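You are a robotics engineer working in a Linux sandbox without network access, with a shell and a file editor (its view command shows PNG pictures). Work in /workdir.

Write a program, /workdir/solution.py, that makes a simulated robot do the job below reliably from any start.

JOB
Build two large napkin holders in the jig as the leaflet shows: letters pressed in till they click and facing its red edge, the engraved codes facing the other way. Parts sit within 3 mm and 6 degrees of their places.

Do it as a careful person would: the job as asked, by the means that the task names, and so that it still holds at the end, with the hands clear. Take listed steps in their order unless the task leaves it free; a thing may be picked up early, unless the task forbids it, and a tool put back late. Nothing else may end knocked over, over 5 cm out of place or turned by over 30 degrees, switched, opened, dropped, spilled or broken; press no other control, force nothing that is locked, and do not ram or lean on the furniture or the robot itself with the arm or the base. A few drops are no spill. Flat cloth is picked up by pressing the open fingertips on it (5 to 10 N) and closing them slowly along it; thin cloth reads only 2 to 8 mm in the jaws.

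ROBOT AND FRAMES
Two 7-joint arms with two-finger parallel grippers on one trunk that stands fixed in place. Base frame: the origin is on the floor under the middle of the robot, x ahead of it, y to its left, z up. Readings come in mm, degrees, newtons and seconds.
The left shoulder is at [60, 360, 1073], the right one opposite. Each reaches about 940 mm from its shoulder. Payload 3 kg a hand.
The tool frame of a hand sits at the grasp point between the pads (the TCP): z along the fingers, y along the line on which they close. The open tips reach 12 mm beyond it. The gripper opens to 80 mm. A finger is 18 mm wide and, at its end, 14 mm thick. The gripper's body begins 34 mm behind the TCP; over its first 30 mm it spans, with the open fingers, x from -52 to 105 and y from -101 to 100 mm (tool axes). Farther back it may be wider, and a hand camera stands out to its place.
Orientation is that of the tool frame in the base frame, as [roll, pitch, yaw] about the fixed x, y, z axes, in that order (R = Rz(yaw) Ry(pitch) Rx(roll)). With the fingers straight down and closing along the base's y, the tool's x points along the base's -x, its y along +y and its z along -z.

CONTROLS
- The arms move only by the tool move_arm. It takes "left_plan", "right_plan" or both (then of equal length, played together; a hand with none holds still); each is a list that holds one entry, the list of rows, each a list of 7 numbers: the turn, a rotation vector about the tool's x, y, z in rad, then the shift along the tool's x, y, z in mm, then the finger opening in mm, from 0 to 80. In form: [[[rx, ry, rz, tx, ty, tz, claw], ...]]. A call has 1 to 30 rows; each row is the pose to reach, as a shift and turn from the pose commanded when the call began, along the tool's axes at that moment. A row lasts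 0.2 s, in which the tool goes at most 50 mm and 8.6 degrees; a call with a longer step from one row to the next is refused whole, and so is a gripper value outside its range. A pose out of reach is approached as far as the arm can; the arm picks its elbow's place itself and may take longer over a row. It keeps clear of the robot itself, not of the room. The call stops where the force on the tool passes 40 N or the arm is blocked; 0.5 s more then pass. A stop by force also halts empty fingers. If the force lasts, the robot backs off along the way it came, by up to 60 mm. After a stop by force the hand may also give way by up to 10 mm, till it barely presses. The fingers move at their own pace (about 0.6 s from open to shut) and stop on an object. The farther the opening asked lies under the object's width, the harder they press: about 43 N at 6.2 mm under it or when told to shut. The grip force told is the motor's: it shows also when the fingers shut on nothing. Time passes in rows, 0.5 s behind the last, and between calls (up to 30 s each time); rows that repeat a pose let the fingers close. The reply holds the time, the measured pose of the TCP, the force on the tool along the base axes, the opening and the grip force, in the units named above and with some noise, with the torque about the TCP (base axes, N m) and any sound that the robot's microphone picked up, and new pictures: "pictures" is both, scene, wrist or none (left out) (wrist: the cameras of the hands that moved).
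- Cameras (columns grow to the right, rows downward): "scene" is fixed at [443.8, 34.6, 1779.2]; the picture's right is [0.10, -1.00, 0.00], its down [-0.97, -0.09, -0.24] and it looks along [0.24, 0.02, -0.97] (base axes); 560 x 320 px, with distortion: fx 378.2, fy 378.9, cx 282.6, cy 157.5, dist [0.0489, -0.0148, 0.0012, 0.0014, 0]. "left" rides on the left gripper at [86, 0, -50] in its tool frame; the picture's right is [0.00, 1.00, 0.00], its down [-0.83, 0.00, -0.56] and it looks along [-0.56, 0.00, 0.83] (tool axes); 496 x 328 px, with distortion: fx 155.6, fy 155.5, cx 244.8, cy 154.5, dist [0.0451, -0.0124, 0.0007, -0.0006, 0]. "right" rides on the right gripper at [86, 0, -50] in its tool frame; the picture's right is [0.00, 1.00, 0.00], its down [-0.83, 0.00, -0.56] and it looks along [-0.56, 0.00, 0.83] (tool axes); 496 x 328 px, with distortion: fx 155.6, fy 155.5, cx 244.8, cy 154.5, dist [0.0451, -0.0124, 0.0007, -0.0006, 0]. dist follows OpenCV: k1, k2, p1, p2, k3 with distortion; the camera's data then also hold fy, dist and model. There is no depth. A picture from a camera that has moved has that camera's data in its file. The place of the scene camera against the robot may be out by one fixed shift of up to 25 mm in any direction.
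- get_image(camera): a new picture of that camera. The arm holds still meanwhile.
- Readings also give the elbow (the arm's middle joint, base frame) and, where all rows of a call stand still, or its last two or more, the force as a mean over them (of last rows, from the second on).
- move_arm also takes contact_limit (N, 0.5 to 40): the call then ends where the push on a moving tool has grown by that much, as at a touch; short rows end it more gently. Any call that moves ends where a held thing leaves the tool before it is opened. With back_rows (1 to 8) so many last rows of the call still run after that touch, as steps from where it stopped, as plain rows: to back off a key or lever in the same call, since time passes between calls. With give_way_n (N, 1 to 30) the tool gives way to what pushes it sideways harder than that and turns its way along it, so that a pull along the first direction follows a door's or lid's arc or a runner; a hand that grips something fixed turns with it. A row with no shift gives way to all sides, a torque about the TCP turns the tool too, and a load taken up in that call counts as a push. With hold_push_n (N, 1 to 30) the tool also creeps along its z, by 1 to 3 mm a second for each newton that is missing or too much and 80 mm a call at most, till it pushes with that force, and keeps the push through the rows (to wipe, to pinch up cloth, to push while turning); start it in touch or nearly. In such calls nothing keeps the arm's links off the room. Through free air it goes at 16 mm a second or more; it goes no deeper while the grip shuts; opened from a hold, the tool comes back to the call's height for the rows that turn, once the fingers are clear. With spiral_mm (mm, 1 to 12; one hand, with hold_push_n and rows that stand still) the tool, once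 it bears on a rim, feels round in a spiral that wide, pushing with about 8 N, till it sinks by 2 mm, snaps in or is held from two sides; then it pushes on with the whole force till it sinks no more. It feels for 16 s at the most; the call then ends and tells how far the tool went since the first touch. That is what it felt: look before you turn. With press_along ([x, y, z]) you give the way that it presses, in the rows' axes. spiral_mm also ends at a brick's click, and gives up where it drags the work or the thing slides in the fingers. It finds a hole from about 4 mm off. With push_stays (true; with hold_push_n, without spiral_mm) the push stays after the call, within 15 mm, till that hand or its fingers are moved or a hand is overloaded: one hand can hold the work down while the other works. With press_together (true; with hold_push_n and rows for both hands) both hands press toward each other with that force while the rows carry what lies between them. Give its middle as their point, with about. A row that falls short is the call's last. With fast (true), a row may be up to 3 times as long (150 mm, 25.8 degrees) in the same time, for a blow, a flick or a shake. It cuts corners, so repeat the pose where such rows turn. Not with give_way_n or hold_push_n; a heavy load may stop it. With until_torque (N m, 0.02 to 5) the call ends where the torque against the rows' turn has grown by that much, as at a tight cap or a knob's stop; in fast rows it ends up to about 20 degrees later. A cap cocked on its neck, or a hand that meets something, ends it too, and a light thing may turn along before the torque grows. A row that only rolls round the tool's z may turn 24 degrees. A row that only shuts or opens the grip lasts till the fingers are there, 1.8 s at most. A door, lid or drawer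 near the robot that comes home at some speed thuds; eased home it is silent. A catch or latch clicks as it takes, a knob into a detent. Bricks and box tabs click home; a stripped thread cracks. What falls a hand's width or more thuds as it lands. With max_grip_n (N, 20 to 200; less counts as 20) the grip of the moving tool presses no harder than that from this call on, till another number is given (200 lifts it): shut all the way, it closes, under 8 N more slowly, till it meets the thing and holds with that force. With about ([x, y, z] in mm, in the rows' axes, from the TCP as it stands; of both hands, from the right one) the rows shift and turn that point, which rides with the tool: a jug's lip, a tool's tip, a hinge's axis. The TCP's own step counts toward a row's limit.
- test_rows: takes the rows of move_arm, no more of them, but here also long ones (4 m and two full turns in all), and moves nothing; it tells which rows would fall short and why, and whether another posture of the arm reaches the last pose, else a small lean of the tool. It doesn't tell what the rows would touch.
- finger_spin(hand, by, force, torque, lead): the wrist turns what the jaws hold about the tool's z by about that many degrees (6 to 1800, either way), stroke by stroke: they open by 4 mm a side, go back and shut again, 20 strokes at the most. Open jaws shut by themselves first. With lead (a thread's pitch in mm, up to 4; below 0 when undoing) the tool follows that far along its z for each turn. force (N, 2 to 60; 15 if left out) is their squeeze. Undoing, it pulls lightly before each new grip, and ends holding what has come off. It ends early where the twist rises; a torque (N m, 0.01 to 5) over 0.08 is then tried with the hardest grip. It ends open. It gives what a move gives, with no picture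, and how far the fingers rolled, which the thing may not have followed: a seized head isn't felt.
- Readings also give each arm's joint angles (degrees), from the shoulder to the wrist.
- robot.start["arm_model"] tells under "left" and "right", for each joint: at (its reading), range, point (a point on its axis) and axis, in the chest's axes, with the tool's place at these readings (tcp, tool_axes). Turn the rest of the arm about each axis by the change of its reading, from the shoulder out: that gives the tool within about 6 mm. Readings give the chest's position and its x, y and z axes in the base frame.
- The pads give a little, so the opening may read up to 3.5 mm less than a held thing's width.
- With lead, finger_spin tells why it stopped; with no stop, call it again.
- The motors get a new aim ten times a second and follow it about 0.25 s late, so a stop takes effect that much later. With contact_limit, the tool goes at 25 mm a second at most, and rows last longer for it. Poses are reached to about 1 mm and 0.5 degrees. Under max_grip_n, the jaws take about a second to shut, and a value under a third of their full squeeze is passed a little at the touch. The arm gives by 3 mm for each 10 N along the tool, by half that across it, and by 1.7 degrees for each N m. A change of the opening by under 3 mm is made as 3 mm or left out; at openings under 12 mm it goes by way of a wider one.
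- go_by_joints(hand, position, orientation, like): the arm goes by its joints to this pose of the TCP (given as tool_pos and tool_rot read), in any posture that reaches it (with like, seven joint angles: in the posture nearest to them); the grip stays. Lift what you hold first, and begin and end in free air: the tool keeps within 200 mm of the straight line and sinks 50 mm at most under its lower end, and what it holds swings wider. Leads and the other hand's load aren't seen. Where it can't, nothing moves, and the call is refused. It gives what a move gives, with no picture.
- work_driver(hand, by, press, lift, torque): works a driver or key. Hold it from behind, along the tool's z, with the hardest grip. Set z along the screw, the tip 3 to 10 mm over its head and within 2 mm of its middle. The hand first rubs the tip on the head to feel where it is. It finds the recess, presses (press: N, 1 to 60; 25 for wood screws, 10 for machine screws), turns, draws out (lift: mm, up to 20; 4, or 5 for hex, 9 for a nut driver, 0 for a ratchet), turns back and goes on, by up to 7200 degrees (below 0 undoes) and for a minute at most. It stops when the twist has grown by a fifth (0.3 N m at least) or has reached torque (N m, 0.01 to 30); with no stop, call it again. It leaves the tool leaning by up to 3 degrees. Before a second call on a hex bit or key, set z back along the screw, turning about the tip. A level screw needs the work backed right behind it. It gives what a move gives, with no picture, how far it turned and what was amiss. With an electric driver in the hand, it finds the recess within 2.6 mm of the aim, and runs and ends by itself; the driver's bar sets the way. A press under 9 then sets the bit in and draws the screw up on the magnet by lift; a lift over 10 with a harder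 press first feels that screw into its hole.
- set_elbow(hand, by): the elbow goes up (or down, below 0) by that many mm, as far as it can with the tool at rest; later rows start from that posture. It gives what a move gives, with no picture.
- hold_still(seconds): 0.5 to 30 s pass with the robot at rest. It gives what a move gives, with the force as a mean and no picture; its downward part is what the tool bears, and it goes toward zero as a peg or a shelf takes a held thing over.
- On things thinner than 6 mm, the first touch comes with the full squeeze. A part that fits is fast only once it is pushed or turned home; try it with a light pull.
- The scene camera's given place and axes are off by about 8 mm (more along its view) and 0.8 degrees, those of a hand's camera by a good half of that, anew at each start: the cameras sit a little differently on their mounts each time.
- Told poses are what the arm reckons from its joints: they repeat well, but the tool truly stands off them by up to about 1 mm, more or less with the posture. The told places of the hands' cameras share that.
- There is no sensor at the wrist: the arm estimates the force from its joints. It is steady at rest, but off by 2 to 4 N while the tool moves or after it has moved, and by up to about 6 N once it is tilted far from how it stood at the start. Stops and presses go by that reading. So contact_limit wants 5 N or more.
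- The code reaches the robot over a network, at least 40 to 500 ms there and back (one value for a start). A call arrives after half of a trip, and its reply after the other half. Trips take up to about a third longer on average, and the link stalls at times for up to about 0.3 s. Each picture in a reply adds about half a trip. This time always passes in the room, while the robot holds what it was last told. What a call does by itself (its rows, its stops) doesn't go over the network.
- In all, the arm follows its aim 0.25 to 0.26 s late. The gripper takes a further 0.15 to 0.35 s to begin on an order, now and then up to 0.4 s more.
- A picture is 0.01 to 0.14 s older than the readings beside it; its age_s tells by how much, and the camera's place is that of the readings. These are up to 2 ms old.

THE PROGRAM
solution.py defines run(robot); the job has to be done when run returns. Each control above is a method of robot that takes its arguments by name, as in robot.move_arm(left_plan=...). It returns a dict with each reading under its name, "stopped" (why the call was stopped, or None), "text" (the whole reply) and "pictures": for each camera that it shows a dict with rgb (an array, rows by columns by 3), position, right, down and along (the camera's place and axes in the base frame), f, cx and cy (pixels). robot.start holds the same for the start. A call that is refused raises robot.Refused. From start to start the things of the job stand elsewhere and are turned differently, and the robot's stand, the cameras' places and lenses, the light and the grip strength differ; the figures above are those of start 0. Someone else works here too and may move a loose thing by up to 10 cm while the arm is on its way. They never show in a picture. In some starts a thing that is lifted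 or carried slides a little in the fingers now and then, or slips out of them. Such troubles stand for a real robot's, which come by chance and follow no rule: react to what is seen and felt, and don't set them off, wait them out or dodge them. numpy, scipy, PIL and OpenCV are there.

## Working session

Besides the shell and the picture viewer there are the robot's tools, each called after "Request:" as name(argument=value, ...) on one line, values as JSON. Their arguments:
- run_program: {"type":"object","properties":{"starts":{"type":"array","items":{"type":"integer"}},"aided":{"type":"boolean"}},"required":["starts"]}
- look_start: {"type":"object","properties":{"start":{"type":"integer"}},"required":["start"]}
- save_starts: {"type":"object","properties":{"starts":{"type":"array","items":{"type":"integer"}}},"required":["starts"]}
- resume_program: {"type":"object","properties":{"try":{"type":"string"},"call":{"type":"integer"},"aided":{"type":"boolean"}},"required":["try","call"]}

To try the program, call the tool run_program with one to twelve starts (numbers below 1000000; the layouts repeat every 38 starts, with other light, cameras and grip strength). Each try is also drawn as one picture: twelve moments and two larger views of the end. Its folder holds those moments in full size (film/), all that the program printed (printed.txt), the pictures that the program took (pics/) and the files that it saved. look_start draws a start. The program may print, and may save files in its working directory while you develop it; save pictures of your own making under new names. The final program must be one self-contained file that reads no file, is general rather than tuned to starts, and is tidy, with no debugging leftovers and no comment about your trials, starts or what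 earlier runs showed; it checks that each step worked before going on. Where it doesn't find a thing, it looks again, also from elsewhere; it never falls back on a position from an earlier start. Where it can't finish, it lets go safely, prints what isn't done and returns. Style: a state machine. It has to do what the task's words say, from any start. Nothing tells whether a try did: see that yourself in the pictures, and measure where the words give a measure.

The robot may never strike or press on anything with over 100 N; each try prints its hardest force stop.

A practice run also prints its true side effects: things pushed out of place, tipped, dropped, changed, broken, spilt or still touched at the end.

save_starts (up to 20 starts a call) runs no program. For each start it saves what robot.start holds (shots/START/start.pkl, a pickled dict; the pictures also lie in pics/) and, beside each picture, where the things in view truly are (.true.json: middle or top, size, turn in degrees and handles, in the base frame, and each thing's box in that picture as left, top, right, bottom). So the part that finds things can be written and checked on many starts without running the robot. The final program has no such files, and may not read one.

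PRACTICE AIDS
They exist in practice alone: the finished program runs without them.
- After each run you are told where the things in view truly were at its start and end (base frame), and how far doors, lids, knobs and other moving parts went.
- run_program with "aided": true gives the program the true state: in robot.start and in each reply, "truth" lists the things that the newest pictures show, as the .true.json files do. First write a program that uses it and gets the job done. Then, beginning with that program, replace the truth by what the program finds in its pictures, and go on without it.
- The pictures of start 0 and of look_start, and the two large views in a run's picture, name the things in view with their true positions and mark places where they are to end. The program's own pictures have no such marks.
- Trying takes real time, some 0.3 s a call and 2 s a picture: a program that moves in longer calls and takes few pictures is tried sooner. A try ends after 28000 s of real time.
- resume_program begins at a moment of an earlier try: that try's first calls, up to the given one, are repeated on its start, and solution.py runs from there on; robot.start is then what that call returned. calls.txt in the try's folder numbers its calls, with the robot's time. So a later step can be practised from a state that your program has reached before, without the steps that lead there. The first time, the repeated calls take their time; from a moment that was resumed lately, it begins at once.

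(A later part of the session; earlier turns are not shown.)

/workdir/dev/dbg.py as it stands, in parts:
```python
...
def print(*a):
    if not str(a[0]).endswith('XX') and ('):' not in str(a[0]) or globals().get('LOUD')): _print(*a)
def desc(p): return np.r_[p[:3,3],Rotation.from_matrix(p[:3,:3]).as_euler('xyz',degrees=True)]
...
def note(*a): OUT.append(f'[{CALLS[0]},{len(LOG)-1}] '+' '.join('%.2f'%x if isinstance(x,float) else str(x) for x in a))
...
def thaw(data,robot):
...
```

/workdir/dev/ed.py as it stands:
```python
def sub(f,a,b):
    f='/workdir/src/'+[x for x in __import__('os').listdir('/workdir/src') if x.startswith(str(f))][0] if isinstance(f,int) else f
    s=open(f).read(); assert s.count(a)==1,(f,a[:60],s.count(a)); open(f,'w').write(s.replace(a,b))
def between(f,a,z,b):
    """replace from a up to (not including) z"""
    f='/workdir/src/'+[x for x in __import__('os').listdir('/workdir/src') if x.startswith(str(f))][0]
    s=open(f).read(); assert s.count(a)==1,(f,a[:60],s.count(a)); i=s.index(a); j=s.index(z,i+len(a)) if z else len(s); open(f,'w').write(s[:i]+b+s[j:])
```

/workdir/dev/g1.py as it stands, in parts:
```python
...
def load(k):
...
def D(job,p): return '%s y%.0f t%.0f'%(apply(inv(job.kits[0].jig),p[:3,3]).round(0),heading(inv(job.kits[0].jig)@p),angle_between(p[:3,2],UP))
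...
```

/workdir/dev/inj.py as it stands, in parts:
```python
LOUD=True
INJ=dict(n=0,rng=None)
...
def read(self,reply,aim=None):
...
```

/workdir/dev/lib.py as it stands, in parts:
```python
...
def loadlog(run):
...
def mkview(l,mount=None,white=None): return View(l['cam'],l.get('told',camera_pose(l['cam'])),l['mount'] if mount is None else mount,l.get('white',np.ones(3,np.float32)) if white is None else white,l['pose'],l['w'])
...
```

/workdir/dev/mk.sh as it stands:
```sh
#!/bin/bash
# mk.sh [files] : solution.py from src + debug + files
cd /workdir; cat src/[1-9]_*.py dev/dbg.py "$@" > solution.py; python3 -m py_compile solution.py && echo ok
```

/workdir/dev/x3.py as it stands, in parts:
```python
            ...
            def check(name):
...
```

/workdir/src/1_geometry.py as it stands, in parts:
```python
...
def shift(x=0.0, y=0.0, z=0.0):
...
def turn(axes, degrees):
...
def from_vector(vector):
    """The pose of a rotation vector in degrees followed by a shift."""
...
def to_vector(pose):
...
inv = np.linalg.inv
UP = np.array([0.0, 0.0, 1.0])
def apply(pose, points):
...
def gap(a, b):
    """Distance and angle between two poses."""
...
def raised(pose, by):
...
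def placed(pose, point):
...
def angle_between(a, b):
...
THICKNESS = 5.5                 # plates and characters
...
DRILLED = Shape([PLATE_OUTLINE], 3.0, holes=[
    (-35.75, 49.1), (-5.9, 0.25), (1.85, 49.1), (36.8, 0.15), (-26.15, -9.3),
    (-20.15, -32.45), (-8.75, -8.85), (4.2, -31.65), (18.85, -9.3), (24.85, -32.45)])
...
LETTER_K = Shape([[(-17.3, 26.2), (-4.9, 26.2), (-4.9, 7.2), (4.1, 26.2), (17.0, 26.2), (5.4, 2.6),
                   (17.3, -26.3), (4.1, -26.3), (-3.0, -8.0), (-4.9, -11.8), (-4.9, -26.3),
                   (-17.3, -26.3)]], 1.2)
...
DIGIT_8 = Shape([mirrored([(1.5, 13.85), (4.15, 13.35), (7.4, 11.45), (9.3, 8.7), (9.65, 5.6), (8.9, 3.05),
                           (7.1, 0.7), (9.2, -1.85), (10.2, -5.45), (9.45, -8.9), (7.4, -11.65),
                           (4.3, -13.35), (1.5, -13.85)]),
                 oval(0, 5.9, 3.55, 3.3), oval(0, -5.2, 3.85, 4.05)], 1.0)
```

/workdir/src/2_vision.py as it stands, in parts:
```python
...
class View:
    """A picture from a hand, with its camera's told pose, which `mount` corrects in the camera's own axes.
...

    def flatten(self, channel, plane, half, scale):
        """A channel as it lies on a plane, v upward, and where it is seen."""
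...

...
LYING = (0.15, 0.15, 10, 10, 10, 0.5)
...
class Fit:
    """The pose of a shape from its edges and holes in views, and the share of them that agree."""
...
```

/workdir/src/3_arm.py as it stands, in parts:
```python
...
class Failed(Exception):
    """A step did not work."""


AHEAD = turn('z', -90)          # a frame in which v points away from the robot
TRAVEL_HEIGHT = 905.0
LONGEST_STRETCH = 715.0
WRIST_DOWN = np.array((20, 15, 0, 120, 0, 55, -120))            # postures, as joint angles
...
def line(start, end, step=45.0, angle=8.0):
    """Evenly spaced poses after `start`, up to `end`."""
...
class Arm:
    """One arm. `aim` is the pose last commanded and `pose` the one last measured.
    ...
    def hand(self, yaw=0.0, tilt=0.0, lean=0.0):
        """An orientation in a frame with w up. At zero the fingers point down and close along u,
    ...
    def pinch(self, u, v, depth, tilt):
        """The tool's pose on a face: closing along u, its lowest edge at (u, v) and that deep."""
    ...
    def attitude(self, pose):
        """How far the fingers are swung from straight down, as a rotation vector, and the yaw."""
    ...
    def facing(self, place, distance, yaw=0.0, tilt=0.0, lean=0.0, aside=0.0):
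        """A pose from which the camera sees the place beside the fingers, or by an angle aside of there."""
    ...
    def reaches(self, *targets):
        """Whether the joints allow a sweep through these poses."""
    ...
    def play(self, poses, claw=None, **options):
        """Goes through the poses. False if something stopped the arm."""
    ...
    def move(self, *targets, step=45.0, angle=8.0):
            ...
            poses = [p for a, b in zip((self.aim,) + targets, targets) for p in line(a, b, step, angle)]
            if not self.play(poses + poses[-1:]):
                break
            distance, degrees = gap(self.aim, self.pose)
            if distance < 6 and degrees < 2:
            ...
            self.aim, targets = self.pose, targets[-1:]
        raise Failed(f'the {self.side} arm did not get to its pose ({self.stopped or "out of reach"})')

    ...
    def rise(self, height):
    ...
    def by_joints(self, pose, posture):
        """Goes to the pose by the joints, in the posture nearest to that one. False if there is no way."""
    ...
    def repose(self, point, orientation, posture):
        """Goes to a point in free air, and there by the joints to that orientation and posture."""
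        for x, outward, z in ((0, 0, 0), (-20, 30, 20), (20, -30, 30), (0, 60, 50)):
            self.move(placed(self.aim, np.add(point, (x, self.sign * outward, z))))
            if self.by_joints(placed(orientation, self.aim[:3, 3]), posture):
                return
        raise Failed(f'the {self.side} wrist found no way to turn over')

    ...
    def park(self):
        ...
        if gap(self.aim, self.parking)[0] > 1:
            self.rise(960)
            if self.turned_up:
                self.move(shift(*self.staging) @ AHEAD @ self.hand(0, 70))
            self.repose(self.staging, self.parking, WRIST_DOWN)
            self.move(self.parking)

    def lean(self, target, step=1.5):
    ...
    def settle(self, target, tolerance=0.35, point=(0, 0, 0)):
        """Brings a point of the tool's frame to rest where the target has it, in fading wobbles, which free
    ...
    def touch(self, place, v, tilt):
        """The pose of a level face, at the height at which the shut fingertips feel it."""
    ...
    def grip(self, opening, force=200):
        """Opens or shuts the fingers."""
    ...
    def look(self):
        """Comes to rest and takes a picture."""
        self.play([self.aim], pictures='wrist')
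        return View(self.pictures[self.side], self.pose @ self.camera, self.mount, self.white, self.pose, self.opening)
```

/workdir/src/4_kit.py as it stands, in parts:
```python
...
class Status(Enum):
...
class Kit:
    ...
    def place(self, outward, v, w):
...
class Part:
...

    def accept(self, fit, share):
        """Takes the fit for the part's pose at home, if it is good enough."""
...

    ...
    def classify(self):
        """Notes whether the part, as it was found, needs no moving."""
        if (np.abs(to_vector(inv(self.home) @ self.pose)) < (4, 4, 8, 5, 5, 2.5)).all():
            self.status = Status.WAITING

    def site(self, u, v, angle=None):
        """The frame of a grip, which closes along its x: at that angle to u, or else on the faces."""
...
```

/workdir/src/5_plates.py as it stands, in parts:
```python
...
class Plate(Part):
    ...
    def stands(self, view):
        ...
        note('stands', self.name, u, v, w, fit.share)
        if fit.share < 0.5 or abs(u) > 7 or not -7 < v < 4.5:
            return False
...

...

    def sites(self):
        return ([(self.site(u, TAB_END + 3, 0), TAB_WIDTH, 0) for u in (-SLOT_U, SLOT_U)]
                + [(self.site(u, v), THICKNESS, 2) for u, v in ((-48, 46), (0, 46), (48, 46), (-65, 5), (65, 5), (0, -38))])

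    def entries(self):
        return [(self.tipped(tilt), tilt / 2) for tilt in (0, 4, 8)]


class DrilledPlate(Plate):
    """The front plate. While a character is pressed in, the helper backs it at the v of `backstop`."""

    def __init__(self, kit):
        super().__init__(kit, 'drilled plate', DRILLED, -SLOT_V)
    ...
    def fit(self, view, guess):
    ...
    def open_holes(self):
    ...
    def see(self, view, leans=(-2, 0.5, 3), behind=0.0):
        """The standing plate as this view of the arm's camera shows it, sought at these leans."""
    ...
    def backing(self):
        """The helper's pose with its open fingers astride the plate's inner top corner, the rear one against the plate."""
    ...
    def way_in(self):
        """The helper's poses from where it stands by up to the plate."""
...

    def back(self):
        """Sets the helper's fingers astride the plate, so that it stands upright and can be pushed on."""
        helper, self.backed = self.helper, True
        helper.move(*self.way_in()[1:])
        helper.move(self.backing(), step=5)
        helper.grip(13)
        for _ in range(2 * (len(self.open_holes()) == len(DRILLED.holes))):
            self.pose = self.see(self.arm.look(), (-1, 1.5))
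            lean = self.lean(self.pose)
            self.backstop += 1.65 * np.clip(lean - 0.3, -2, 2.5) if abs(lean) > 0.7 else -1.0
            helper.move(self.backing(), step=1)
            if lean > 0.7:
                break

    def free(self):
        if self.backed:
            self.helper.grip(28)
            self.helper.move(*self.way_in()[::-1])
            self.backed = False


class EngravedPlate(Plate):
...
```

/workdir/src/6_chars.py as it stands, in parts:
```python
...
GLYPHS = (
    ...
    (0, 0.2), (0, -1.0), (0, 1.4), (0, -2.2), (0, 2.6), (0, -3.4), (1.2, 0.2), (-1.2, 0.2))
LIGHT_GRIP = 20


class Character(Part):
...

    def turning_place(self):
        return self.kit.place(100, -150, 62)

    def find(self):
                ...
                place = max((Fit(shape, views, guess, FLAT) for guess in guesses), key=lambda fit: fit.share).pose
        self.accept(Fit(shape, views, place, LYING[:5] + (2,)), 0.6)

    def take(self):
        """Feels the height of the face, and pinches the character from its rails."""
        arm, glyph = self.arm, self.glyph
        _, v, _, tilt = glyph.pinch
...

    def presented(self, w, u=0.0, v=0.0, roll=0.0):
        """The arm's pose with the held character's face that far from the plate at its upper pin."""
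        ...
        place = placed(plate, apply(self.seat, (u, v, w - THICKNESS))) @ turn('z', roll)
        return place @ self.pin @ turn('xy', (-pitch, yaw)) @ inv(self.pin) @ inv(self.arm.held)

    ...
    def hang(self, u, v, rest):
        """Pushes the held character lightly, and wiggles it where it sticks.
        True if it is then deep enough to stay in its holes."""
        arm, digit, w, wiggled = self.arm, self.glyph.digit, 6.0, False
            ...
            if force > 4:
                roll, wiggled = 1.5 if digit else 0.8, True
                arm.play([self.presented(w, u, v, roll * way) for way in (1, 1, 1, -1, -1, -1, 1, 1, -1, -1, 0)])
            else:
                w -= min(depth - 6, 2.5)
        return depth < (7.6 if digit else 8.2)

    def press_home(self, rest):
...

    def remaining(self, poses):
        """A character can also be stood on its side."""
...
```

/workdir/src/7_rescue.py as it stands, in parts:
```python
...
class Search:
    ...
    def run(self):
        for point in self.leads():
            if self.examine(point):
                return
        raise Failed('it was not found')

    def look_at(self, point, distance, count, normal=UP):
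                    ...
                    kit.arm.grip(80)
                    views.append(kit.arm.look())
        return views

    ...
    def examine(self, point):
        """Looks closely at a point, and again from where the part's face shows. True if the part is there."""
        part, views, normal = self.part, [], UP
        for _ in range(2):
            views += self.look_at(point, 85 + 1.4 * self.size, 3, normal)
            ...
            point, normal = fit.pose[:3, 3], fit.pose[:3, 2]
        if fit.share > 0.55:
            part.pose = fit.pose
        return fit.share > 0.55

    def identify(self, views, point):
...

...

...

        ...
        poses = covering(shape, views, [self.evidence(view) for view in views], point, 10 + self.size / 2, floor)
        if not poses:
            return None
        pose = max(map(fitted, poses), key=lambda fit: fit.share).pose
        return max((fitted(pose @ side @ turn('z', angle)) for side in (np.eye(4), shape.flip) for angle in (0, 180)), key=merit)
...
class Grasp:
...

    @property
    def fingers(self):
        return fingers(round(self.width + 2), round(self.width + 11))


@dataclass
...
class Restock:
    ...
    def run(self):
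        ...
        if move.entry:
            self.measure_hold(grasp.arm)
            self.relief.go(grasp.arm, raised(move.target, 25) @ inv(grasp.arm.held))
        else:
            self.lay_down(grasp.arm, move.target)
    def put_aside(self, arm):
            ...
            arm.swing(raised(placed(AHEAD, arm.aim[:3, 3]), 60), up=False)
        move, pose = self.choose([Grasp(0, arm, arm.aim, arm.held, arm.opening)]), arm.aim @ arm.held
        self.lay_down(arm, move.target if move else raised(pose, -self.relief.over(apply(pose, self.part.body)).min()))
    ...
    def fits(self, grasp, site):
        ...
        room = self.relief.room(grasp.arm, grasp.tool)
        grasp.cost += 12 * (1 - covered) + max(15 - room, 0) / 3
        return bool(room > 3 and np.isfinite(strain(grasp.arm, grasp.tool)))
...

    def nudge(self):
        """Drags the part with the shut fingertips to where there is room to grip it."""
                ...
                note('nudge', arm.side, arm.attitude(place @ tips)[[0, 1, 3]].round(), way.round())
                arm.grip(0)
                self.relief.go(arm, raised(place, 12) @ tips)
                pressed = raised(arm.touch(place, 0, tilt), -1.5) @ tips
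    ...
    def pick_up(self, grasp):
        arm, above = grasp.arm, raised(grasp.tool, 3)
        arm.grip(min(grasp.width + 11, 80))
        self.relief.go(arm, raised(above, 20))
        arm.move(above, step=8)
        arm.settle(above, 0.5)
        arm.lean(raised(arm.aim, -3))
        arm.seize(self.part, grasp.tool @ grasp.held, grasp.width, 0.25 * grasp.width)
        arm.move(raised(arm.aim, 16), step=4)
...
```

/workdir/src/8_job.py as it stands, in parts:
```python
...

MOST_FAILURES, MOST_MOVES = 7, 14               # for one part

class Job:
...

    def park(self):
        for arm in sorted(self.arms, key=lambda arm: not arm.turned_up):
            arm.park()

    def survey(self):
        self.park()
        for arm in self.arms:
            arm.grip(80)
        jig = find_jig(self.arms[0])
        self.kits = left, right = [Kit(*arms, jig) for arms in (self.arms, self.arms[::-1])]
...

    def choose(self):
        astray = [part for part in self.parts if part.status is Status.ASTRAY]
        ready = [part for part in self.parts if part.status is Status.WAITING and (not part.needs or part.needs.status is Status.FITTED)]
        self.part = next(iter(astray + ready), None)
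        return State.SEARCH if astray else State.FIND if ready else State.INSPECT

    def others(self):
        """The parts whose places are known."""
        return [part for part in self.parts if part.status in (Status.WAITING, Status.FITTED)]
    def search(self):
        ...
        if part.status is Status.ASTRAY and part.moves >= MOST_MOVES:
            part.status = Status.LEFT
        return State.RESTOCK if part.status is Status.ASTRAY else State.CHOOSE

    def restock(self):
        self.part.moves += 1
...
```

View /workdir/v/a.png

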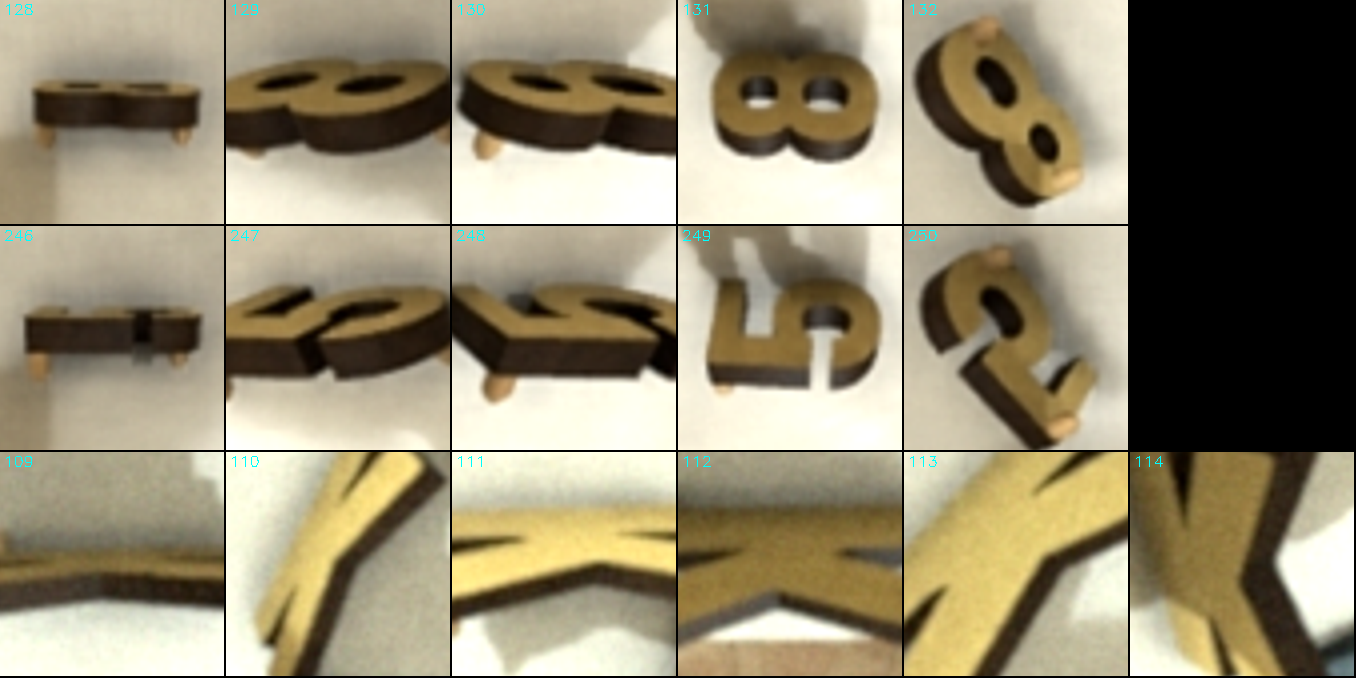

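```bash
cd /workdir; cat > dev/h4.py <<'EOF'
exec(open('/workdir/dev/lib.py').read())
import re
from multiprocessing import Pool
cv2.setNumThreads(1)
def cases(run):
    out=[]
    for d in sorted(glob.glob(f'/workdir/runs/{run}*')):
        L=pickle.load(open(d+'/log.pkl','rb')); C=pickle.load(open(d+'/check.pkl','rb')); name=None; prev=0
        for l in open(d+'/notes.txt'):
            m=re.match(r'\[(\d+),(-?\d+)\] (.*)',l)
            if not m: continue
            t=m[3]; i=int(m[2])
            if t.startswith('== SEARCH'): name=t.split()[1]; first=True
            if t.startswith('examine') and first:
                a=[float(x) for x in re.search(r'\[([^\]]*)\]',t)[1].split()]; share=float(t.split()[-2])
                if share>0.45: out.append((d[-7:],name,C[name][2],L[i-2:i+1],a,share)); first=False
    return out
def one(c):
    run,name,data,logs,a,share=c; job=thaw(data,None); part=job.part; views=[mkview(l) for l in logs]
    pose=part.home@shift(*a[:3])@turn('xyz',a[3:]); res=[]
    for ch in range(4):
        for v in views:
            r,g,b=np.moveaxis(v.rgb/v.white*v.white.mean(),2,0)
            if ch==1: v.wood=np.minimum(r,g)-0.8*b
            if ch==2: v.wood=np.minimum(r,g)-b
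            if ch==3: v.wood=np.minimum(r,g)-0.9*b
        f=Fit(part.shape,[v for v in views if abs(v.facing(part.shape,pose))>0.3] or views,pose,(8,8,8,3,3,3)); res.append((f.share,f.scatter))
    return name,run,angle_between(pose[:3,2],UP),np.array(res),views[0].white
if __name__=='__main__':
    R=Pool(2).map(one,cases('078'))
    for n,run,t,res,w in R:
        if res[:,0].min()<0.8: print(run,n[7:22],'%.0f'%t,res[:,0],w/w[1])
    print(len(R),np.mean([r[3] for r in R],0).T)
EOF
python3 dev/h4.py
```

```text
_start1 left_N 0 [0.96 0.95 0.73 0.92] [1.05 1.   0.9 ]
_start1 left_N+ 0 [0.97 0.96 0.74 0.93] [1.05 1.   0.9 ]
_start1 left_first_8 180 [0.98 0.98 0.72 0.97] [1.05 1.   0.9 ]
start10 right_N 0 [0.96 0.95 0.72 0.94] [1.03 1.   0.93]
start10 right_N+ 0 [0.93 0.92 0.75 0.9 ] [1.03 1.   0.93]
start11 left_N 0 [0.97 0.96 0.78 0.94] [1.04 1.   0.93]
start11 left_first_8 0 [0.84 0.78 0.55 0.68] [1.05 1.   0.88]
start11 right_K 16 [0.92 0.92 0.76 0.91] [1.04 1.   0.93]
start11 right_K+ 10 [0.93 0.92 0.77 0.91] [1.04 1.   0.93]
start11 right_K++ 13 [0.94 0.94 0.79 0.93] [1.04 1.   0.93]
start11 right_K++++ 10 [0.95 0.95 0.77 0.93] [1.04 1.   0.93]
start12 left_N 0 [0.97 0.96 0.74 0.94] [1.06 1.   0.88]
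start12 left_N+ 0 [0.98 0.97 0.74 0.95] [1.06 1.   0.88]
start12 right_N 0 [0.92 0.91 0.76 0.89] [1.06 1.   0.88]
start12 right_N+ 0 [0.94 0.94 0.74 0.91] [1.06 1.   0.88]
start12 right_foot 18 [0.89 0.91 0.77 0.9 ] [1.03 1.   0.92]
start12 right_foot+ 0 [0.83 0.85 0.73 0.85] [1.06 1.   0.88]
start12 right_first_8++ 90 [0.62 0.62 0.8  0.81] [1.03 1.   0.92]
start12 right_first_8++ 90 [0.62 0.63 0.82 0.83] [1.03 1.   0.92]
start12 right_5+++ 180 [0.92 0.94 0.78 0.94] [1.06 1.   0.88]
start12 right_5+++++ 179 [0.86 0.87 0.79 0.88] [1.03 1.   0.92]
start12 right_5++++++ 90 [0.66 0.7  0.78 0.86] [1.03 1.   0.92]
start12 right_5+++++++ 90 [0.64 0.64 0.8  0.86] [1.03 1.   0.92]
start12 right_5++++++++ 90 [0.65 0.7  0.86 0.91] [1.03 1.   0.92]
start12 right_5++++++++ 90 [0.51 0.52 0.64 0.64] [1.03 1.   0.92]
start13 left_N 0 [0.94 0.93 0.5  0.87] [1.02 1.   0.88]
start13 left_N+ 0 [0.94 0.92 0.59 0.87] [1.02 1.   0.88]
start13 right_N 0 [0.94 0.93 0.55 0.89] [1.02 1.   0.88]
start13 right_N+ 0 [0.94 0.93 0.47 0.88] [1.02 1.   0.88]
start13 left_5 18 [0.93 0.93 0.72 0.87] [1.08 1.   0.86]
start13 left_5+ 13 [0.94 0.94 0.71 0.85] [1.08 1.   0.86]
start13 left_5++ 22 [0.9  0.91 0.71 0.89] [1.02 1.   0.88]
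start13 left_5+++ 0 [0.93 0.96 0.63 0.85] [1.08 1.   0.86]
start19 left_N 0 [0.96 0.92 0.59 0.72] [1.09 1.   0.8 ]
start19 left_N+ 0 [0.96 0.92 0.6  0.75] [1.09 1.   0.8 ]
start19 right_N 1 [0.98 0.97 0.7  0.86] [1.08 1.   0.82]
start19 right_N+ 0 [0.98 0.97 0.71 0.88] [1.08 1.   0.82]
start19 right_first_8 86 [0.84 0.84 0.69 0.77] [1.08 1.   0.82]
start19 right_first_8+ 25 [0.87 0.84 0.74 0.81] [1.08 1.   0.82]
start19 right_first_8++ 1 [0.8  0.8  0.73 0.77] [1.08 1.   0.82]
start19 right_first_8++ 179 [0.8  0.8  0.75 0.81] [1.08 1.   0.82]
_start3 left_N 0 [0.92 0.89 0.61 0.8 ] [1.  1.  0.9]
_start3 left_N+ 0 [0.93 0.92 0.65 0.85] [1.  1.  0.9]
_start3 right_N 0 [0.87 0.69 0.41 0.55] [1.09 1.   0.82]
_start3 right_N+ 0 [0.88 0.68 0.46 0.55] [1.09 1.   0.82]
_start3 left_K 164 [0.93 0.92 0.57 0.81] [1.  1.  0.9]
_start3 left_K+ 164 [0.9  0.88 0.54 0.78] [1.  1.  0.9]
_start3 left_K+++ 167 [0.86 0.89 0.74 0.87] [1.  1.  0.9]
_start3 left_K++++ 90 [0.77 0.82 0.78 0.85] [1.  1.  0.9]
_start3 left_K+++++ 9 [0.89 0.9  0.8  0.9 ] [1.  1.  0.9]
_start3 left_K++++++ 0 [0.95 0.92 0.64 0.83] [1.  1.  0.9]
_start4 left_N 0 [0.97 0.95 0.68 0.91] [1.08 1.   0.88]
_start4 left_N+ 0 [0.91 0.89 0.64 0.85] [1.08 1.   0.88]
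_start4 right_N 0 [0.95 0.94 0.46 0.89] [1.04 1.   0.87]
_start4 right_N+ 0 [0.94 0.93 0.42 0.87] [1.04 1.   0.87]
_start5 left_N 0 [0.94 0.91 0.41 0.72] [1.08 1.   0.86]
_start5 left_N+ 0 [0.93 0.91 0.46 0.77] [1.08 1.   0.86]
_start5 right_N 0 [0.94 0.91 0.4  0.75] [1.08 1.   0.86]
_start5 right_N+ 0 [0.93 0.9  0.39 0.74] [1.08 1.   0.86]
_start5 left_last_8 1 [0.96 0.91 0.47 0.79] [1.08 1.   0.86]
_start5 left_last_8+ 25 [0.94 0.9  0.62 0.86] [1.08 1.   0.86]
_start5 left_last_8++ 25 [0.92 0.9  0.63 0.87] [1.08 1.   0.86]
_start5 left_last_8+++ 0 [0.98 0.92 0.39 0.81] [1.08 1.   0.86]
_start5 left_last_8++++ 180 [0.88 0.86 0.72 0.82] [1.08 1.   0.86]
_start5 left_last_8++++ 179 [0.86 0.9  0.78 0.89] [1.08 1.   0.86]
_start5 right_last_8 25 [0.81 0.82 0.71 0.82] [1.08 1.   0.86]
_start5 right_last_8+ 25 [1.   1.   0.76 0.98] [1.08 1.   0.89]
_start5 right_last_8++ 0 [0.92 0.87 0.49 0.72] [1.08 1.   0.86]
_start5 right_last_8+++ 0 [0.96 0.94 0.62 0.87] [1.08 1.   0.86]
_start6 left_N 0 [0.92 0.75 0.31 0.46] [1.18 1.   0.78]
_start6 left_N+ 0 [0.9  0.77 0.41 0.59] [1.18 1.   0.78]
_start6 right_N 0 [0.9  0.89 0.64 0.87] [1.   1.   0.88]
_start6 right_N+ 0 [0.95 0.95 0.63 0.92] [1.   1.   0.88]
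_start6 right_last_8 14 [0.93 0.94 0.77 0.98] [1.   1.   0.88]
_start6 right_last_8+ 0 [0.97 0.97 0.77 0.96] [1.   1.   0.88]
_start7 left_N 0 [0.92 0.88 0.5  0.74] [1.09 1.   0.88]
_start7 left_N+ 0 [0.9  0.88 0.58 0.82] [1.09 1.   0.88]
_start7 right_N 0 [0.92 0.89 0.48 0.74] [1.09 1.   0.88]
_start7 right_N+ 0 [0.92 0.88 0.5  0.77] [1.09 1.   0.88]
_start7 left_5 87 [0.78 0.89 0.73 0.86] [1.09 1.   0.88]
_start7 left_5+ 179 [0.94 0.94 0.77 0.94] [1.09 1.   0.88]
_start7 left_5++ 179 [0.75 0.79 0.65 0.8 ] [1.09 1.   0.88]
_start7 left_5++++ 179 [0.79 0.81 0.69 0.82] [1.09 1.   0.88]
_start7 left_5+++++++ 180 [0.8  0.83 0.66 0.81] [1.09 1.   0.88]
_start8 left_N+ 0 [0.91 0.9  0.74 0.89] [1.07 1.   0.93]
_start8 right_N 0 [0.99 0.98 0.79 0.97] [1.09 1.   0.88]
_start8 left_5 17 [0.9  0.89 0.7  0.85] [1.07 1.   0.93]
_start8 left_5+ 0 [0.91 0.9  0.76 0.88] [1.07 1.   0.93]
_start8 left_K 10 [0.91 0.9  0.73 0.87] [1.07 1.   0.93]
_start8 left_K+ 0 [0.95 0.96 0.76 0.93] [1.07 1.   0.93]
129 [[0.91 0.91 0.72 0.88]
 [0.17 0.18 0.25 0.2 ]]
```

```bash
cd /workdir; python3 - <<'EOF'
s=open('dev/h4.py').read()
a=s.index("    for ch in range(4):"); b=s.index("        f=Fit(")
s=s[:a]+"""    W0=[v.wood for v in views]
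    for ch in range(6):
        for v,w0 in zip(views,W0):
            r,g,b=np.moveaxis(v.rgb/v.white*v.white.mean(),2,0); m=np.minimum(r,g)
            v.wood=[w0,np.maximum(m-b,0.02),np.maximum(m-0.9*b,0.03),np.minimum(w0,1.5*np.maximum(m-b,0.03)),np.minimum(w0,np.maximum(m-b,0)+0.08),w0-0.2*np.maximum(b-0.35,0)*1.5][ch]
"""+s[b:]
s=s[:s.index("    for n,run,t,res,w in R:")]+"""    X=np.array([r[3] for r in R]); T=np.array([r[2] for r in R]); st=(T>70)&(T<110)
    print(X.mean(0).T); print('standing',X[st,:,0].mean(0),X[st,:,0].min(0)); print('p5',np.percentile(X[:,:,0],5,axis=0)); print('min flat',X[~st,:,0].min(0))
"""
open('dev/h4.py','w').write(s)
EOF
python3 dev/h4.py
```

```text
[[0.91 0.81 0.92 0.88 0.91 0.92]
 [0.17 0.26 0.19 0.23 0.19 0.18]]
standing [0.68 0.75 0.81 0.85 0.78 0.76] [0.51 0.57 0.63 0.7  0.59 0.58]
p5 [0.76 0.67 0.8  0.74 0.76 0.79]
min flat [0.75 0.62 0.71 0.69 0.69 0.76]
```

```bash
cd /workdir; sed -n '/== SEARCH:right_last_8+ /,/== FIND:right_K/p' runs/078_start5/notes.txt | grep -E "examine|move |seize|in hand|laid|FAILED|!|touch|grip|find|push" | cut -c1-130 | awk '!/in hand/ || n++<4'; python3 - <<'EOF'
exec(open('/workdir/dev/lib.py').read())
L=loadlog('078_start5')
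for i in (168,170,172,174,175,179,183):
    print(i,[(t['centre'],t['yaw'],t['tilt']) for t in L[i]['truth'] if 'eight' in t['name'] and t['centre'][1]<60 and abs(t['centre'][1]-33)>3])
EOF
```

```text
[1376,164] examine right last 8 [167.29 -31.81 -10.83   6.16 -24.28  61.02] 1.00 3
[1381,164] move right 27.70 4.36 5.04 [-4. -7. 26.] [16.  0. 90.] [  53. -198.   12.    0.    0.    0.] False
[1388,164] seize right last 8 26.60 27.70
[1393,165] in hand [ 5.39  3.54 -2.29 -1.1  -0.74  0.61] 0.94
[1395,165] laid 3.66 [-3.7 -1.9  9.9]
[1413,168] examine right last 8 [ 0.42 -0.9   0.75  0.12 -0.06  0.1 ] 0.92 3
[1427,170] find right last 8 [-0.36 -0.1  -0.65 -0.02  0.11  0.14] 0.84 0
[1429,170] touch 0.31 [-2.4 -1.4  7.3]
[1436,170] grip [-0.1   0.    0.26  0.33 -0.46  0.11]
[1437,170]   ! move_arm stopped in row 3 (right hand): the held thing left the tool; the commanded pose is now the measured one
[1437,170] seize right last 8 0.00 19.25
[1438,170] FAILED TAKE right last 8 the right hand did not get hold of it
[1457,172] find right last 8 [-1.63 -3.8   0.08  0.07 -0.02 -6.58] 0.80 0
[1459,172] touch -0.16 [-1.3 -1.3  3.7]
[1464,172] grip [-0.    0.09 -0.27  0.14  0.34 -0.2 ]
[1465,172] seize right last 8 17.80 19.25
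[1479,174] in hand [ 0.   0.4  0.  -0.2] 0.87 17.80
[1487,176] in hand [ 0.   0.6  0.  -0.4] 0.87 17.80
[1498,178] in hand [ 0.   0.6 -0.  -0.2] 0.87 17.80
[1556,189] FAILED INSTALL right last 8 its pins did not find their holes
[1574,190] laid 1.51 [-1.5 -2.1  4.6]
[1596,193] examine right last 8 [-0.3  -0.03  0.82  0.35 -0.23 -4.17] 0.96 3
[1610,195] find right last 8 [-0.42  0.17 -0.5  -0.07  0.27  0.03] 0.81 0
[1612,195] touch -0.03 [-1.2 -1.   5.6]
[1621,195] grip [ 0.1   0.09  0.23 -0.07  0.23 -0.01]
[1622,195] seize right last 8 17.80 19.25
[1649,198] push 5 8 10 13 16 18 18 w -5.00 click 
168 [([507.0, 51.0, 755.0], -90.0, 0)]
170 [([507.0, 51.0, 755.0], -90.0, 0)]
172 [([503.0, 53.0, 755.0], -96.0, 0)]
174 [([656.0, -13.0, 785.0], -87.0, 89)]
175 [([677.0, -12.0, 785.0], -87.0, 88)]
179 [([676.0, -12.0, 786.0], -87.0, 89)]
183 [([676.0, -12.0, 787.0], -87.0, 89)]
```

```bash
cd /workdir; cp -r src src_078; cat > /tmp/e.py <<'EOF'
exec(open('/workdir/dev/ed.py').read())
# vision
sub(2,'''    def flatten(self''','''    def balanced(self):
        """The view, with a measure of wood that leaves the bright table dark."""
        red, green, blue = np.moveaxis(self.rgb / self.white * self.white.mean(), 2, 0)
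        self.wood = np.maximum(np.minimum(red, green) - 0.9 * blue, 0.03)
        return self

    def flatten(self''')
# arm
sub(3,'''    """A step did not work."""
''','''    """A step did not work."""


class Unreached(Failed):
    """The joints did not allow a move."""
''')
sub(3,'''            if not self.play(poses + poses[-1:]):
                break
''','''            if not self.play(poses + poses[-1:]):
                raise Failed(f'the {self.side} arm was stopped ({self.stopped})')
''')
sub(3,'''        raise Failed(f'the {self.side} arm did not get to its pose ({self.stopped or "out of reach"})')''','''        raise Unreached(f'the {self.side} arm did not get to its pose')''')
sub(3,'''            self.move(placed(self.aim, np.add(point, (x, self.sign * outward, z))))
            if self.by_joints(placed(orientation, self.aim[:3, 3]), posture):
''','''            spot = np.add(point, (x, self.sign * outward, z))
            with suppress(Unreached):
                self.move(placed(self.aim, spot))
            if self.by_joints(placed(orientation, spot), posture):
''')
sub(3,'''            self.rise(960)
            if self.turned_up:
                self.move(shift(*self.staging) @ AHEAD @ self.hand(0, 70))
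            self.repose(self.staging, self.parking, WRIST_DOWN)
            self.move(self.parking)
''','''            with suppress(Unreached):
                self.rise(960)
                if self.turned_up:
                    self.move(shift(*self.staging) @ AHEAD @ self.hand(0, 70))
            self.repose(self.staging, self.parking, WRIST_DOWN)
            self.move(self.parking)

    def stand_off(self):
        """Takes the arm so far out that the other can work on its side."""
        far = shift(-130, self.sign * 240, 90) @ self.parking
        if gap(self.aim, far)[0] > 1:
            self.park()
            self.move(far)
''')
sub(3,'''        return View(self.pictures[self.side], self.pose @ self.camera, self.mount, self.white, self.pose, self.opening)
''','''        return View(self.pictures[self.side], self.pose @ self.camera, self.mount, self.white, self.pose, self.opening)


def park(arms):
    """Parks the arms, first the one that is most in the other's way."""
    for arm in sorted(arms, key=lambda arm: arm.sign * arm.aim[1, 3] - 300 * arm.turned_up):
        arm.park()
''')
# kit
sub(4,'''        if (np.abs(to_vector(inv(self.home) @ self.pose)) < (4, 4, 8, 5, 5, 2.5)).all():
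            self.status = Status.WAITING
''','''        if self.at_home:
            self.status = Status.WAITING
''')
sub(4,'''    def accept(self, fit, share):''','''    @property
    def at_home(self):
        return (np.abs(to_vector(inv(self.home) @ self.pose)) < (4, 4, 8, 5, 5, 2.5)).all()

    def accept(self, fit, share):''')
# plates
sub(5,"if fit.share < 0.5 or abs(u) > 7 or not -7 < v < 4.5:","if fit.share < 0.5 or abs(u) > 7 or not -12 < v < 7:")
between(5,"    def back(self):","    def free(self):",'''    def back(self):
        """Sets the helper's fingers astride the plate, so that it stands upright and can be pushed on."""
        helper, self.backed = self.helper, True
        first, before = len(self.open_holes()) == len(DRILLED.holes), self.lean(self.pose)
        helper.move(*self.way_in()[1:])
        helper.move(self.backing(), step=5)
        helper.grip(13)
        for _ in range(2):
            self.pose = self.see(self.arm.look(), (-1, 1.5))
            lean = self.lean(self.pose)
            if not first and -1.2 < lean < max(1.3, before + 0.7):
                break
            self.backstop += 1.65 * np.clip(lean - 0.3, -2, 2.5) if abs(lean) > 0.7 else -1.0
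            helper.move(self.backing(), step=1)
            if lean > 0.7:
                break

''')
# chars
sub(6,'''        self.accept(Fit(shape, views, place, LYING[:5] + (2,)), 0.6)
''','''        self.accept(Fit(shape, views, place, LYING[:5] + (2,)), 0.6)
        if gap(self.home, self.pose)[0] > 7 or gap(self.home, self.pose)[1] > 10:
            self.status = Status.ASTRAY
            raise Failed('it does not lie on its rails')
''')
sub(6,"def presented(self, w, u=0.0, v=0.0, roll=0.0):","def presented(self, w, u=0.0, v=0.0, roll=0.0, tuck=0.0):")
sub(6,"turn('xy', (-pitch, yaw))","turn('xy', (tuck - pitch, yaw))")
sub(6,'''        return depth < (7.6 if digit else 8.2)
''','''        if digit and depth < 7.6:
            arm.play([self.presented(w - 0.5, u, v, way, min(k / 2, 3)) for k, way in enumerate(WIGGLE)])
            if globals().get('TUCKLOOK'): note('tuck', (rest - arm.force)[0], arm.look().idx)
        return depth < (7.6 if digit else 8.2)
''')
sub(6,'''                roll, wiggled = 1.5 if digit else 0.8, True
                arm.play([self.presented(w, u, v, roll * way) for way in (1, 1, 1, -1, -1, -1, 1, 1, -1, -1, 0)])
''','''                wiggled = arm.play([self.presented(w, u, v, way * (1.5 if digit else 0.8)) for way in WIGGLE])
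''')
sub(6,"LIGHT_GRIP = 20\n","WIGGLE = (1, 1, 1, -1, -1, -1, 1, 1, -1, -1, 0)\nLIGHT_GRIP = 20\n")
sub(6,'''        """Pushes the held character lightly, and wiggles it where it sticks.
        True if it is then deep enough to stay in its holes."""''','''        """Pushes the held character lightly, and wiggles it where it sticks. True if it is then deep
        enough to stay in its holes. A digit is also tipped till its lower pin is as deep as the upper."""''')
between(6,"    def sites(self):","    def remaining(self",'''    def sites(self):
        """A digit can be gripped across any way, a letter only along or across its strokes."""
        found = [(self.site(0, 0), THICKNESS, 8)]
        angles = dict.fromkeys(range(0, 180, 15) if self.glyph.digit else (75, 105), 8 if self.shape is DIGIT_8 else 14)
        for angle, cost in {**angles, 0: 6 if self.shape is LETTER_K else 2, 90: 0}.items():
            turned = apply(turn('z', -angle), self.shape.points)
            across = turned[np.abs(turned[:, 1]) < 9, 0]
            u, v, _ = apply(turn('z', angle), ((across.max() + across.min()) / 2, 0, 0))
            found.append((self.site(u, v, angle), np.ptp(across), cost))
        return found

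''')
# rescue
sub(7,"views.append(kit.arm.look())","views.append(kit.arm.look().balanced())")
sub(7,'''        for arm in self.arms:
            arm.park()
        move = self.choose(self.grasps())''','''        park(self.arms)
        move = self.choose(self.grasps())''')
sub(7,'''            self.measure_hold(grasp.arm)
            self.relief.go(grasp.arm, raised(move.target, 25) @ inv(grasp.arm.held))
''','''            self.measure_hold(grasp.arm)
            self.relief.go(grasp.arm, raised(move.tool, 25))
''')
sub(7,'''        move, pose = self.choose([Grasp''','''        self.make_way(arm)
        move, pose = self.choose([Grasp''')
sub(7,'''    def nudge(self):''','''    def make_way(self, arm):
        (self.part.helper if arm is self.part.arm else self.part.arm).stand_off()

    def nudge(self):''')
sub(7,'''                arm.grip(0)
                self.relief.go(arm, raised(place, 12) @ tips)''','''                self.make_way(arm)
                arm.grip(0)
                self.relief.go(arm, raised(place, 12) @ tips)''')
sub(7,'''        arm.grip(min(grasp.width + 11, 80))
        self.relief.go(arm, raised(above, 20))
        arm.move(above, step=8)
        arm.settle(above, 0.5)
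        arm.lean(raised(arm.aim, -3))
''','''        self.make_way(arm)
        arm.grip(min(grasp.width + 11, 80))
        self.relief.go(arm, raised(above, 20))
        if not arm.play(line(arm.aim, above, 4), contact_limit=15):
            raise Failed('there was no room for the fingers')
        arm.settle(above, 0.5)
        arm.lean(raised(arm.aim, -3.6))
''')
sub(7,"grasp.cost += 12 * (1 - covered) + max(15 - room, 0) / 3","""tight = self.relief.over(apply(grasp.tool, fingers(round(grasp.width + 11), round(grasp.width + 15)))).min() < -2
        grasp.cost += 22 * (1 - covered) ** 1.5 + max(15 - room, 0) / 3 + 4 * tight""")
sub(7,'''        for point in self.leads():
            if self.examine(point):
                return''','''        for point in self.leads():
            if self.examine(point):
                return''')
sub(7,"        part, views, normal = self.part, [], UP\n","""        part, views = self.part, []
        normal = part.pose[:3, 2] if np.allclose(point, part.pose[:3, 3]) else UP
""")
sub(7,'''        if fit.share > 0.55:
            part.pose = fit.pose
        return fit.share > 0.55
''','''        found = fit.share > (0.45 if (np.array(gap(fit.pose, part.pose)) < (6, 15)).all() else 0.58)
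        if found:
            part.pose = fit.pose
        return found
''')
sub(7,'''        if not poses:
            return None
        pose = max''','''        poses += [part.pose] * np.allclose(point, part.pose[:3, 3])
        if not poses:
            return None
        pose = max''')
# job
sub(8,'''    def park(self):
        for arm in sorted(self.arms, key=lambda arm: not arm.turned_up):
            arm.park()

''','')
s=open('/workdir/src/8_job.py').read().replace("self.park()","park(self.arms)").replace("MOST_FAILURES, MOST_MOVES = 7, 14   ","MOST_FAILURES, MOST_MOVES = 12, 20  ")
open('/workdir/src/8_job.py','w').write(s)
EOF
python3 /tmp/e.py; grep -n "helper.park\|arm.park" src/*.py; dev/mk.sh
```

```text
src/3_arm.py:310:        arm.park()
src/4_kit.py:116:        self.helper.park()
src/4_kit.py:157:            elif gap(arm.aim, arm.parking)[0] > 1:
src/4_kit.py:203:        self.helper.park()
src/5_plates.py:56:        self.arm.park()
src/5_plates.py:222:            self.arm.park()
src/5_plates.py:223:            helper.park()
src/5_plates.py:272:        self.helper.park()
src/5_plates.py:273:        self.arm.park()
src/7_rescue.py:183:        kit.helper.park()
src/8_job.py:58:            kit.helper.park()
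ok
```

```bash
cd /workdir; cat > /tmp/e.py <<'EOF'
exec(open('/workdir/dev/ed.py').read())
sub(4,"            elif gap(arm.aim, arm.parking)[0] > 1:\n","            elif arm.aim[2, 3] < TRAVEL_HEIGHT + 50:\n")
sub(5,'''            self.arm.park()
            helper.park()
            helper.grip(28)''','''            park((self.arm, helper))
            helper.grip(28)''')
sub(5,'''        self.helper.park()
        self.arm.park()
        self.kit.foot''','''        park((self.arm, self.helper))
        self.kit.foot''')
sub(4,'''    @property
    def at_home(self):''','''    @property
    def due(self):
        """Whether it is the part's turn."""
        return not self.needs or self.needs.status is Status.FITTED

    @property
    def at_home(self):''')
sub(6,'''    def turning_place(self):''','''    @property
    def due(self):
        before = self.kit.characters[GLYPHS.index(self.glyph) - 1]
        return super().due and (not self.glyph.beside or before.status in (Status.FITTED, Status.LEFT))

    def turning_place(self):''')
between(8,"    def choose(self):","    def others(self):",'''    def choose(self):
        """Parts that have gone astray come first. One that keeps failing waits till the others have made room."""
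        astray = [part for part in self.parts if part.status is Status.ASTRAY]
        ready = [part for part in self.parts if part.status is Status.WAITING and part.due]
        self.part = min(astray + ready, key=lambda part: part.failures // 5, default=None)
        return State.SEARCH if self.part in astray else State.FIND if self.part else State.INSPECT

''')
sub(8,'''            part.status = Status.LEFT
        return State.CHOOSE
''','''            part.status = Status.LEFT
        park(self.arms)
        return State.CHOOSE
''')
EOF
python3 /tmp/e.py; cat > dev/h5.py <<'EOF'
exec(open('/workdir/dev/g1.py').read().split('def one')[0])
def stop(*a,**k): raise Stop
Arm.grip=stop; Arm.stand_off=lambda s:None
def setup(F,cy,n):
    s,job,part=load(0); d=shift(F+200.5,cy)[:3,3]-job.kits[0].jig[:3,3]*(1,1,0); d=shift(*(d*(1,1,0)))
    part.status=Status.WAITING; part.pose=part.home
    for k in job.kits: k.jig=d@k.jig; k.pocket=d@k.pocket
    for p in job.parts:
        p.pose=d@p.pose; p.home=d@p.home
        if isinstance(p,Character): p.rails=d@p.rails
    C=job.kits[0].characters
    for c in C[:n]: c.status=Status.FITTED; c.pose=c.seat
    part=C[n]; part.status=Status.ASTRAY; part.failures=1
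    return job,part
def rest(r,part,out,v,yaw,down,rng):
    p=shift(*part.kit.place(out,v,0)[:3,3])@AHEAD@turn('yz',(180*down,yaw)); best=None
    for a,b in product(range(-30,31,3),repeat=2):
        q=placed(from_vector(np.r_[a,b,0,0,0,0])@p,p[:3,3]); q=raised(q,-r.relief.over(apply(q,part.body)).min()); z=apply(q,(0,0,-2.7))[2]
        if best is None or z<best[0]: best=z,q
    return best[1]
def one(k):
    rng=np.random.default_rng(k); F,cy=[(505,105),(555,-95),(605,5),(655,-45),(655,55),(605,-45)][k%6]; n=int(rng.choice([0,1,2,2,3,4]))
    job,part=setup(F,cy,n); r=Restock(part,job.kits,job.others())
    out=rng.normal(105,45); v=-45-abs(rng.normal(0,60))-8*(n>2); part.pose=rest(r,part,out,v,rng.uniform(0,360),n<3 and rng.random()<0.5,rng)
    G=r.grasps(); m=r.choose(G) if G else None; res='move' if m else 'none'
    if not m:
        try: r.nudge()
        except Stop: res='nudge'
        except Failed: pass
    return res,f'{k} F{F} {part.name[5:]} {D(job,part.pose)} {len(G)}'
if __name__=='__main__':
    R=Pool(2).map(one,range(int(sys.argv[1]))); print(Counter(r[0] for r in R))
    for r in R:
        if r[0]=='none': print(r[1])
EOF
time python3 dev/h5.py 120
```

```text
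Counter({'move': 100, 'nudge': 11, 'none': 9})
1 F555 last 8 [-142.  -65.   -4.] y162 t162 0
18 F505 N [-54. -93.   3.] y30 t0 0
19 F555 last 8 [-150.  -70.   -8.] y-158 t180 0
41 F605 last 8 [-117.  -45.    8.] y-62 t11 0
46 F655 last 8 [-160.  -61.    3.] y-137 t15 0
48 F505 first 8 [-166.  -57.    4.] y-111 t18 0
97 F555 first 8 [-157.  -71.   -8.] y172 t180 0
100 F655 K [-118. -100.    6.] y15 t9 0
109 F555 last 8 [-155.  -45.   10.] y120 t4 0<string>:2058: RuntimeWarning: Mean of empty slice.
numpy/_core/_methods.py:136: RuntimeWarning: invalid value encountered in divide
  ret = um.true_divide(

real	1m23.171s
user	2m30.411s
sys	0m1.689s
```

```bash
cd /workdir; cat > /tmp/e.py <<'EOF'
exec(open('/workdir/dev/ed.py').read())
between(7,"    def nudge(self):","    def pick_up(self",'''    def drags(self):
        """The ways to drag the part: a cost, the arm, the place of the fingertips, their tilt and the way."""
        part, found = self.part, []
        body = apply(part.pose, part.body)
        top = np.r_[body[body[:, 2] >= np.percentile(body[:, 2], 70), :2].mean(0), body[:, 2].max()]

        def effort(arm, place, tilt):
            pose = place @ arm.pinch(0, 0, 0, tilt)
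            cost = strain(arm, pose)
            room = np.isfinite(cost) and self.relief.room(arm, pose) > 1 and self.relief.over(apply(pose, fingers(0, 2))).min() > -0.5
            return cost if room else np.inf

        holds = [(arm, shift(*top) @ AHEAD @ turn('z', arm.sign * yaw), tilt)
                 for arm, yaw, tilt in product(self.arms, range(-20, 211, 10), range(-40, 49, 4))]
        holds = sorted((hold for hold in holds if np.isfinite(effort(*hold))), key=lambda hold: effort(*hold))
        for distance, angle in product((12, 25, 45), range(0, 360, 30)) if holds else ():
            way = apply(turn('z', angle + RANDOM.uniform(-15, 15) * (part.moves > 2)), (distance, 0, 0))
            clearances = [self.relief.over(body + k * way).min() for k in np.linspace(0, 1, 10)]
            if min(clearances) > min(clearances[0], 0) - 2.5 and clearances[-1] < 20:
                hold = next((hold for hold in holds if all(np.isfinite(effort(hold[0], shift(*k * way) @ hold[1], hold[2])) for k in (0.5, 1))), None)
                if hold:
                    left = min([grasp.cost for grasp in self.grasps(way - max(clearances[-1], 0) * UP)] + [70 - distance / 3])
                    found.append((left + effort(*hold) + distance / 10, *hold, way))
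        return sorted(found, key=lambda drag: drag[0])

    def nudge(self):
        """Drags the part with the shut fingertips to where there is room to grip it."""
        for _, arm, place, tilt, way in self.drags()[:10]:
            tips = arm.pinch(0, 0, 0, tilt)
            if arm.reaches(raised(place, 50) @ tips, place @ tips, shift(*way) @ place @ tips):
                note('nudge', arm.side, arm.attitude(place @ tips)[[0, 1, 3]].round(), way.round(), _)
                self.make_way(arm)
                arm.grip(0)
                self.relief.go(arm, raised(place, 12) @ tips)
                pressed = raised(arm.touch(place, 0, tilt), -1.5) @ tips
                arm.lean(pressed)
                arm.lean(shift(*way) @ pressed, 3)
                self.part.pose = shift(*way) @ self.part.pose
                return arm.move(raised(arm.aim, 30))
        raise Failed('there is no room to grip it')

''')
EOF
python3 /tmp/e.py; sed -i "s/except Stop: res='nudge'/except Stop: res='nudge'; return res,f'{k} {D(job,part.pose)} {OUT[-1]}'/; s/if r\[0\]=='none'/if r[0]!='move'/" dev/h5.py; time python3 dev/h5.py 120
```

```text
Counter({'move': 100, 'nudge': 16, 'none': 4})
1 [-142.  -65.   -4.] y162 t162 [0,-1] nudge right [-26. -31.  40.] [ -6. -10.   0.] 15.88
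18 [-54. -93.   3.] y30 t0 [0,-1] nudge left [  0.  -0. 170.] [ -0. -25.   0.] 9.17
19 [-150.  -70.   -8.] y-158 t180 [0,-1] nudge left [-12. -21. 150.] [ -0. -25.   0.] 20.02
23 [-115.  -48.    7.] y40 t15 [0,-1] nudge right [  0. -40.   0.] [-22.  12.   0.] 15.16
41 F605 last 8 [-117.  -45.    8.] y-62 t11 0
46 F655 last 8 [-160.  -61.    3.] y-137 t15 0
48 F505 first 8 [-166.  -57.    4.] y-111 t18 0
51 [-77. -50.   8.] y80 t13 [0,-1] nudge left [  0. -32. 180.] [-10.   6.   0.] 8.81
59 [-177. -168.    6.] y136 t8 [0,-1] nudge left [-0. -0.  0.] [ 0. 12.  0.] 1.23
65 [-114. -119.   -2.] y34 t180 [0,-1] nudge right [  0.   0. 170.] [-22. -13.   0.] 16.50
73 [-140.  -76.   10.] y-6 t9 [0,-1] nudge left [  0.  -0. 150.] [-13. -22.   0.] 10.96
82 [-151. -120.   13.] y-7 t3 [0,-1] nudge left [-0. -0. 30.] [-25.   0.   0.] 2.59
90 [-83. -52.   6.] y152 t18 [0,-1] nudge right [  0. -44.   0.] [-22.  12.   0.] 16.66
96 [-170. -102.    8.] y177 t15 [0,-1] nudge left [  6. -10.  30.] [-39.  22.   0.] 5.74
97 [-157.  -71.   -8.] y172 t180 [0,-1] nudge left [-12. -21. 150.] [ -0. -25.   0.] 17.62
100 [-118. -100.    6.] y15 t9 [0,-1] nudge left [  0.  -0. 150.] [12.  0.  0.] 20.21
109 F555 last 8 [-155.  -45.   10.] y120 t4 0
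110 [-111. -119.   -2.] y1 t180 [0,-1] nudge left [  0.  -0. 150.] [-22. -13.   0.] 4.50
111 [-67. -53.   7.] y-125 t22 [0,-1] nudge left [  7. -39.  10.] [-25.   0.   0.] 15.51
113 [-129.  -49.   -0.] y40 t180 [0,-1] nudge right [  0. -44.   0.] [-10.  -6.   0.] 22.57
real	1m33.134s
user	2m49.014s
sys	0m1.780s
```

```bash
cd /workdir; cat >> dev/inj.py <<'EOF'
TUCKLOOK=True
def cap(job,state):
    if job.robot.t>globals().get('CAP',3400): raise Stop
HOOK['check']=cap
EOF
sed -i "s/):' not in str(a\[0\]) or globals().get('LOUD'))/):' not in str(a[0]) or globals().get('LOUD'))/; s/^LOUD=True/LOUD=False/" dev/inj.py; sed -i 's/: _print(\*a)$/: _print(str(a[0])[:160],*a[1:])/' dev/dbg.py; dev/mk.sh dev/inj.py
```

```text
ok
```

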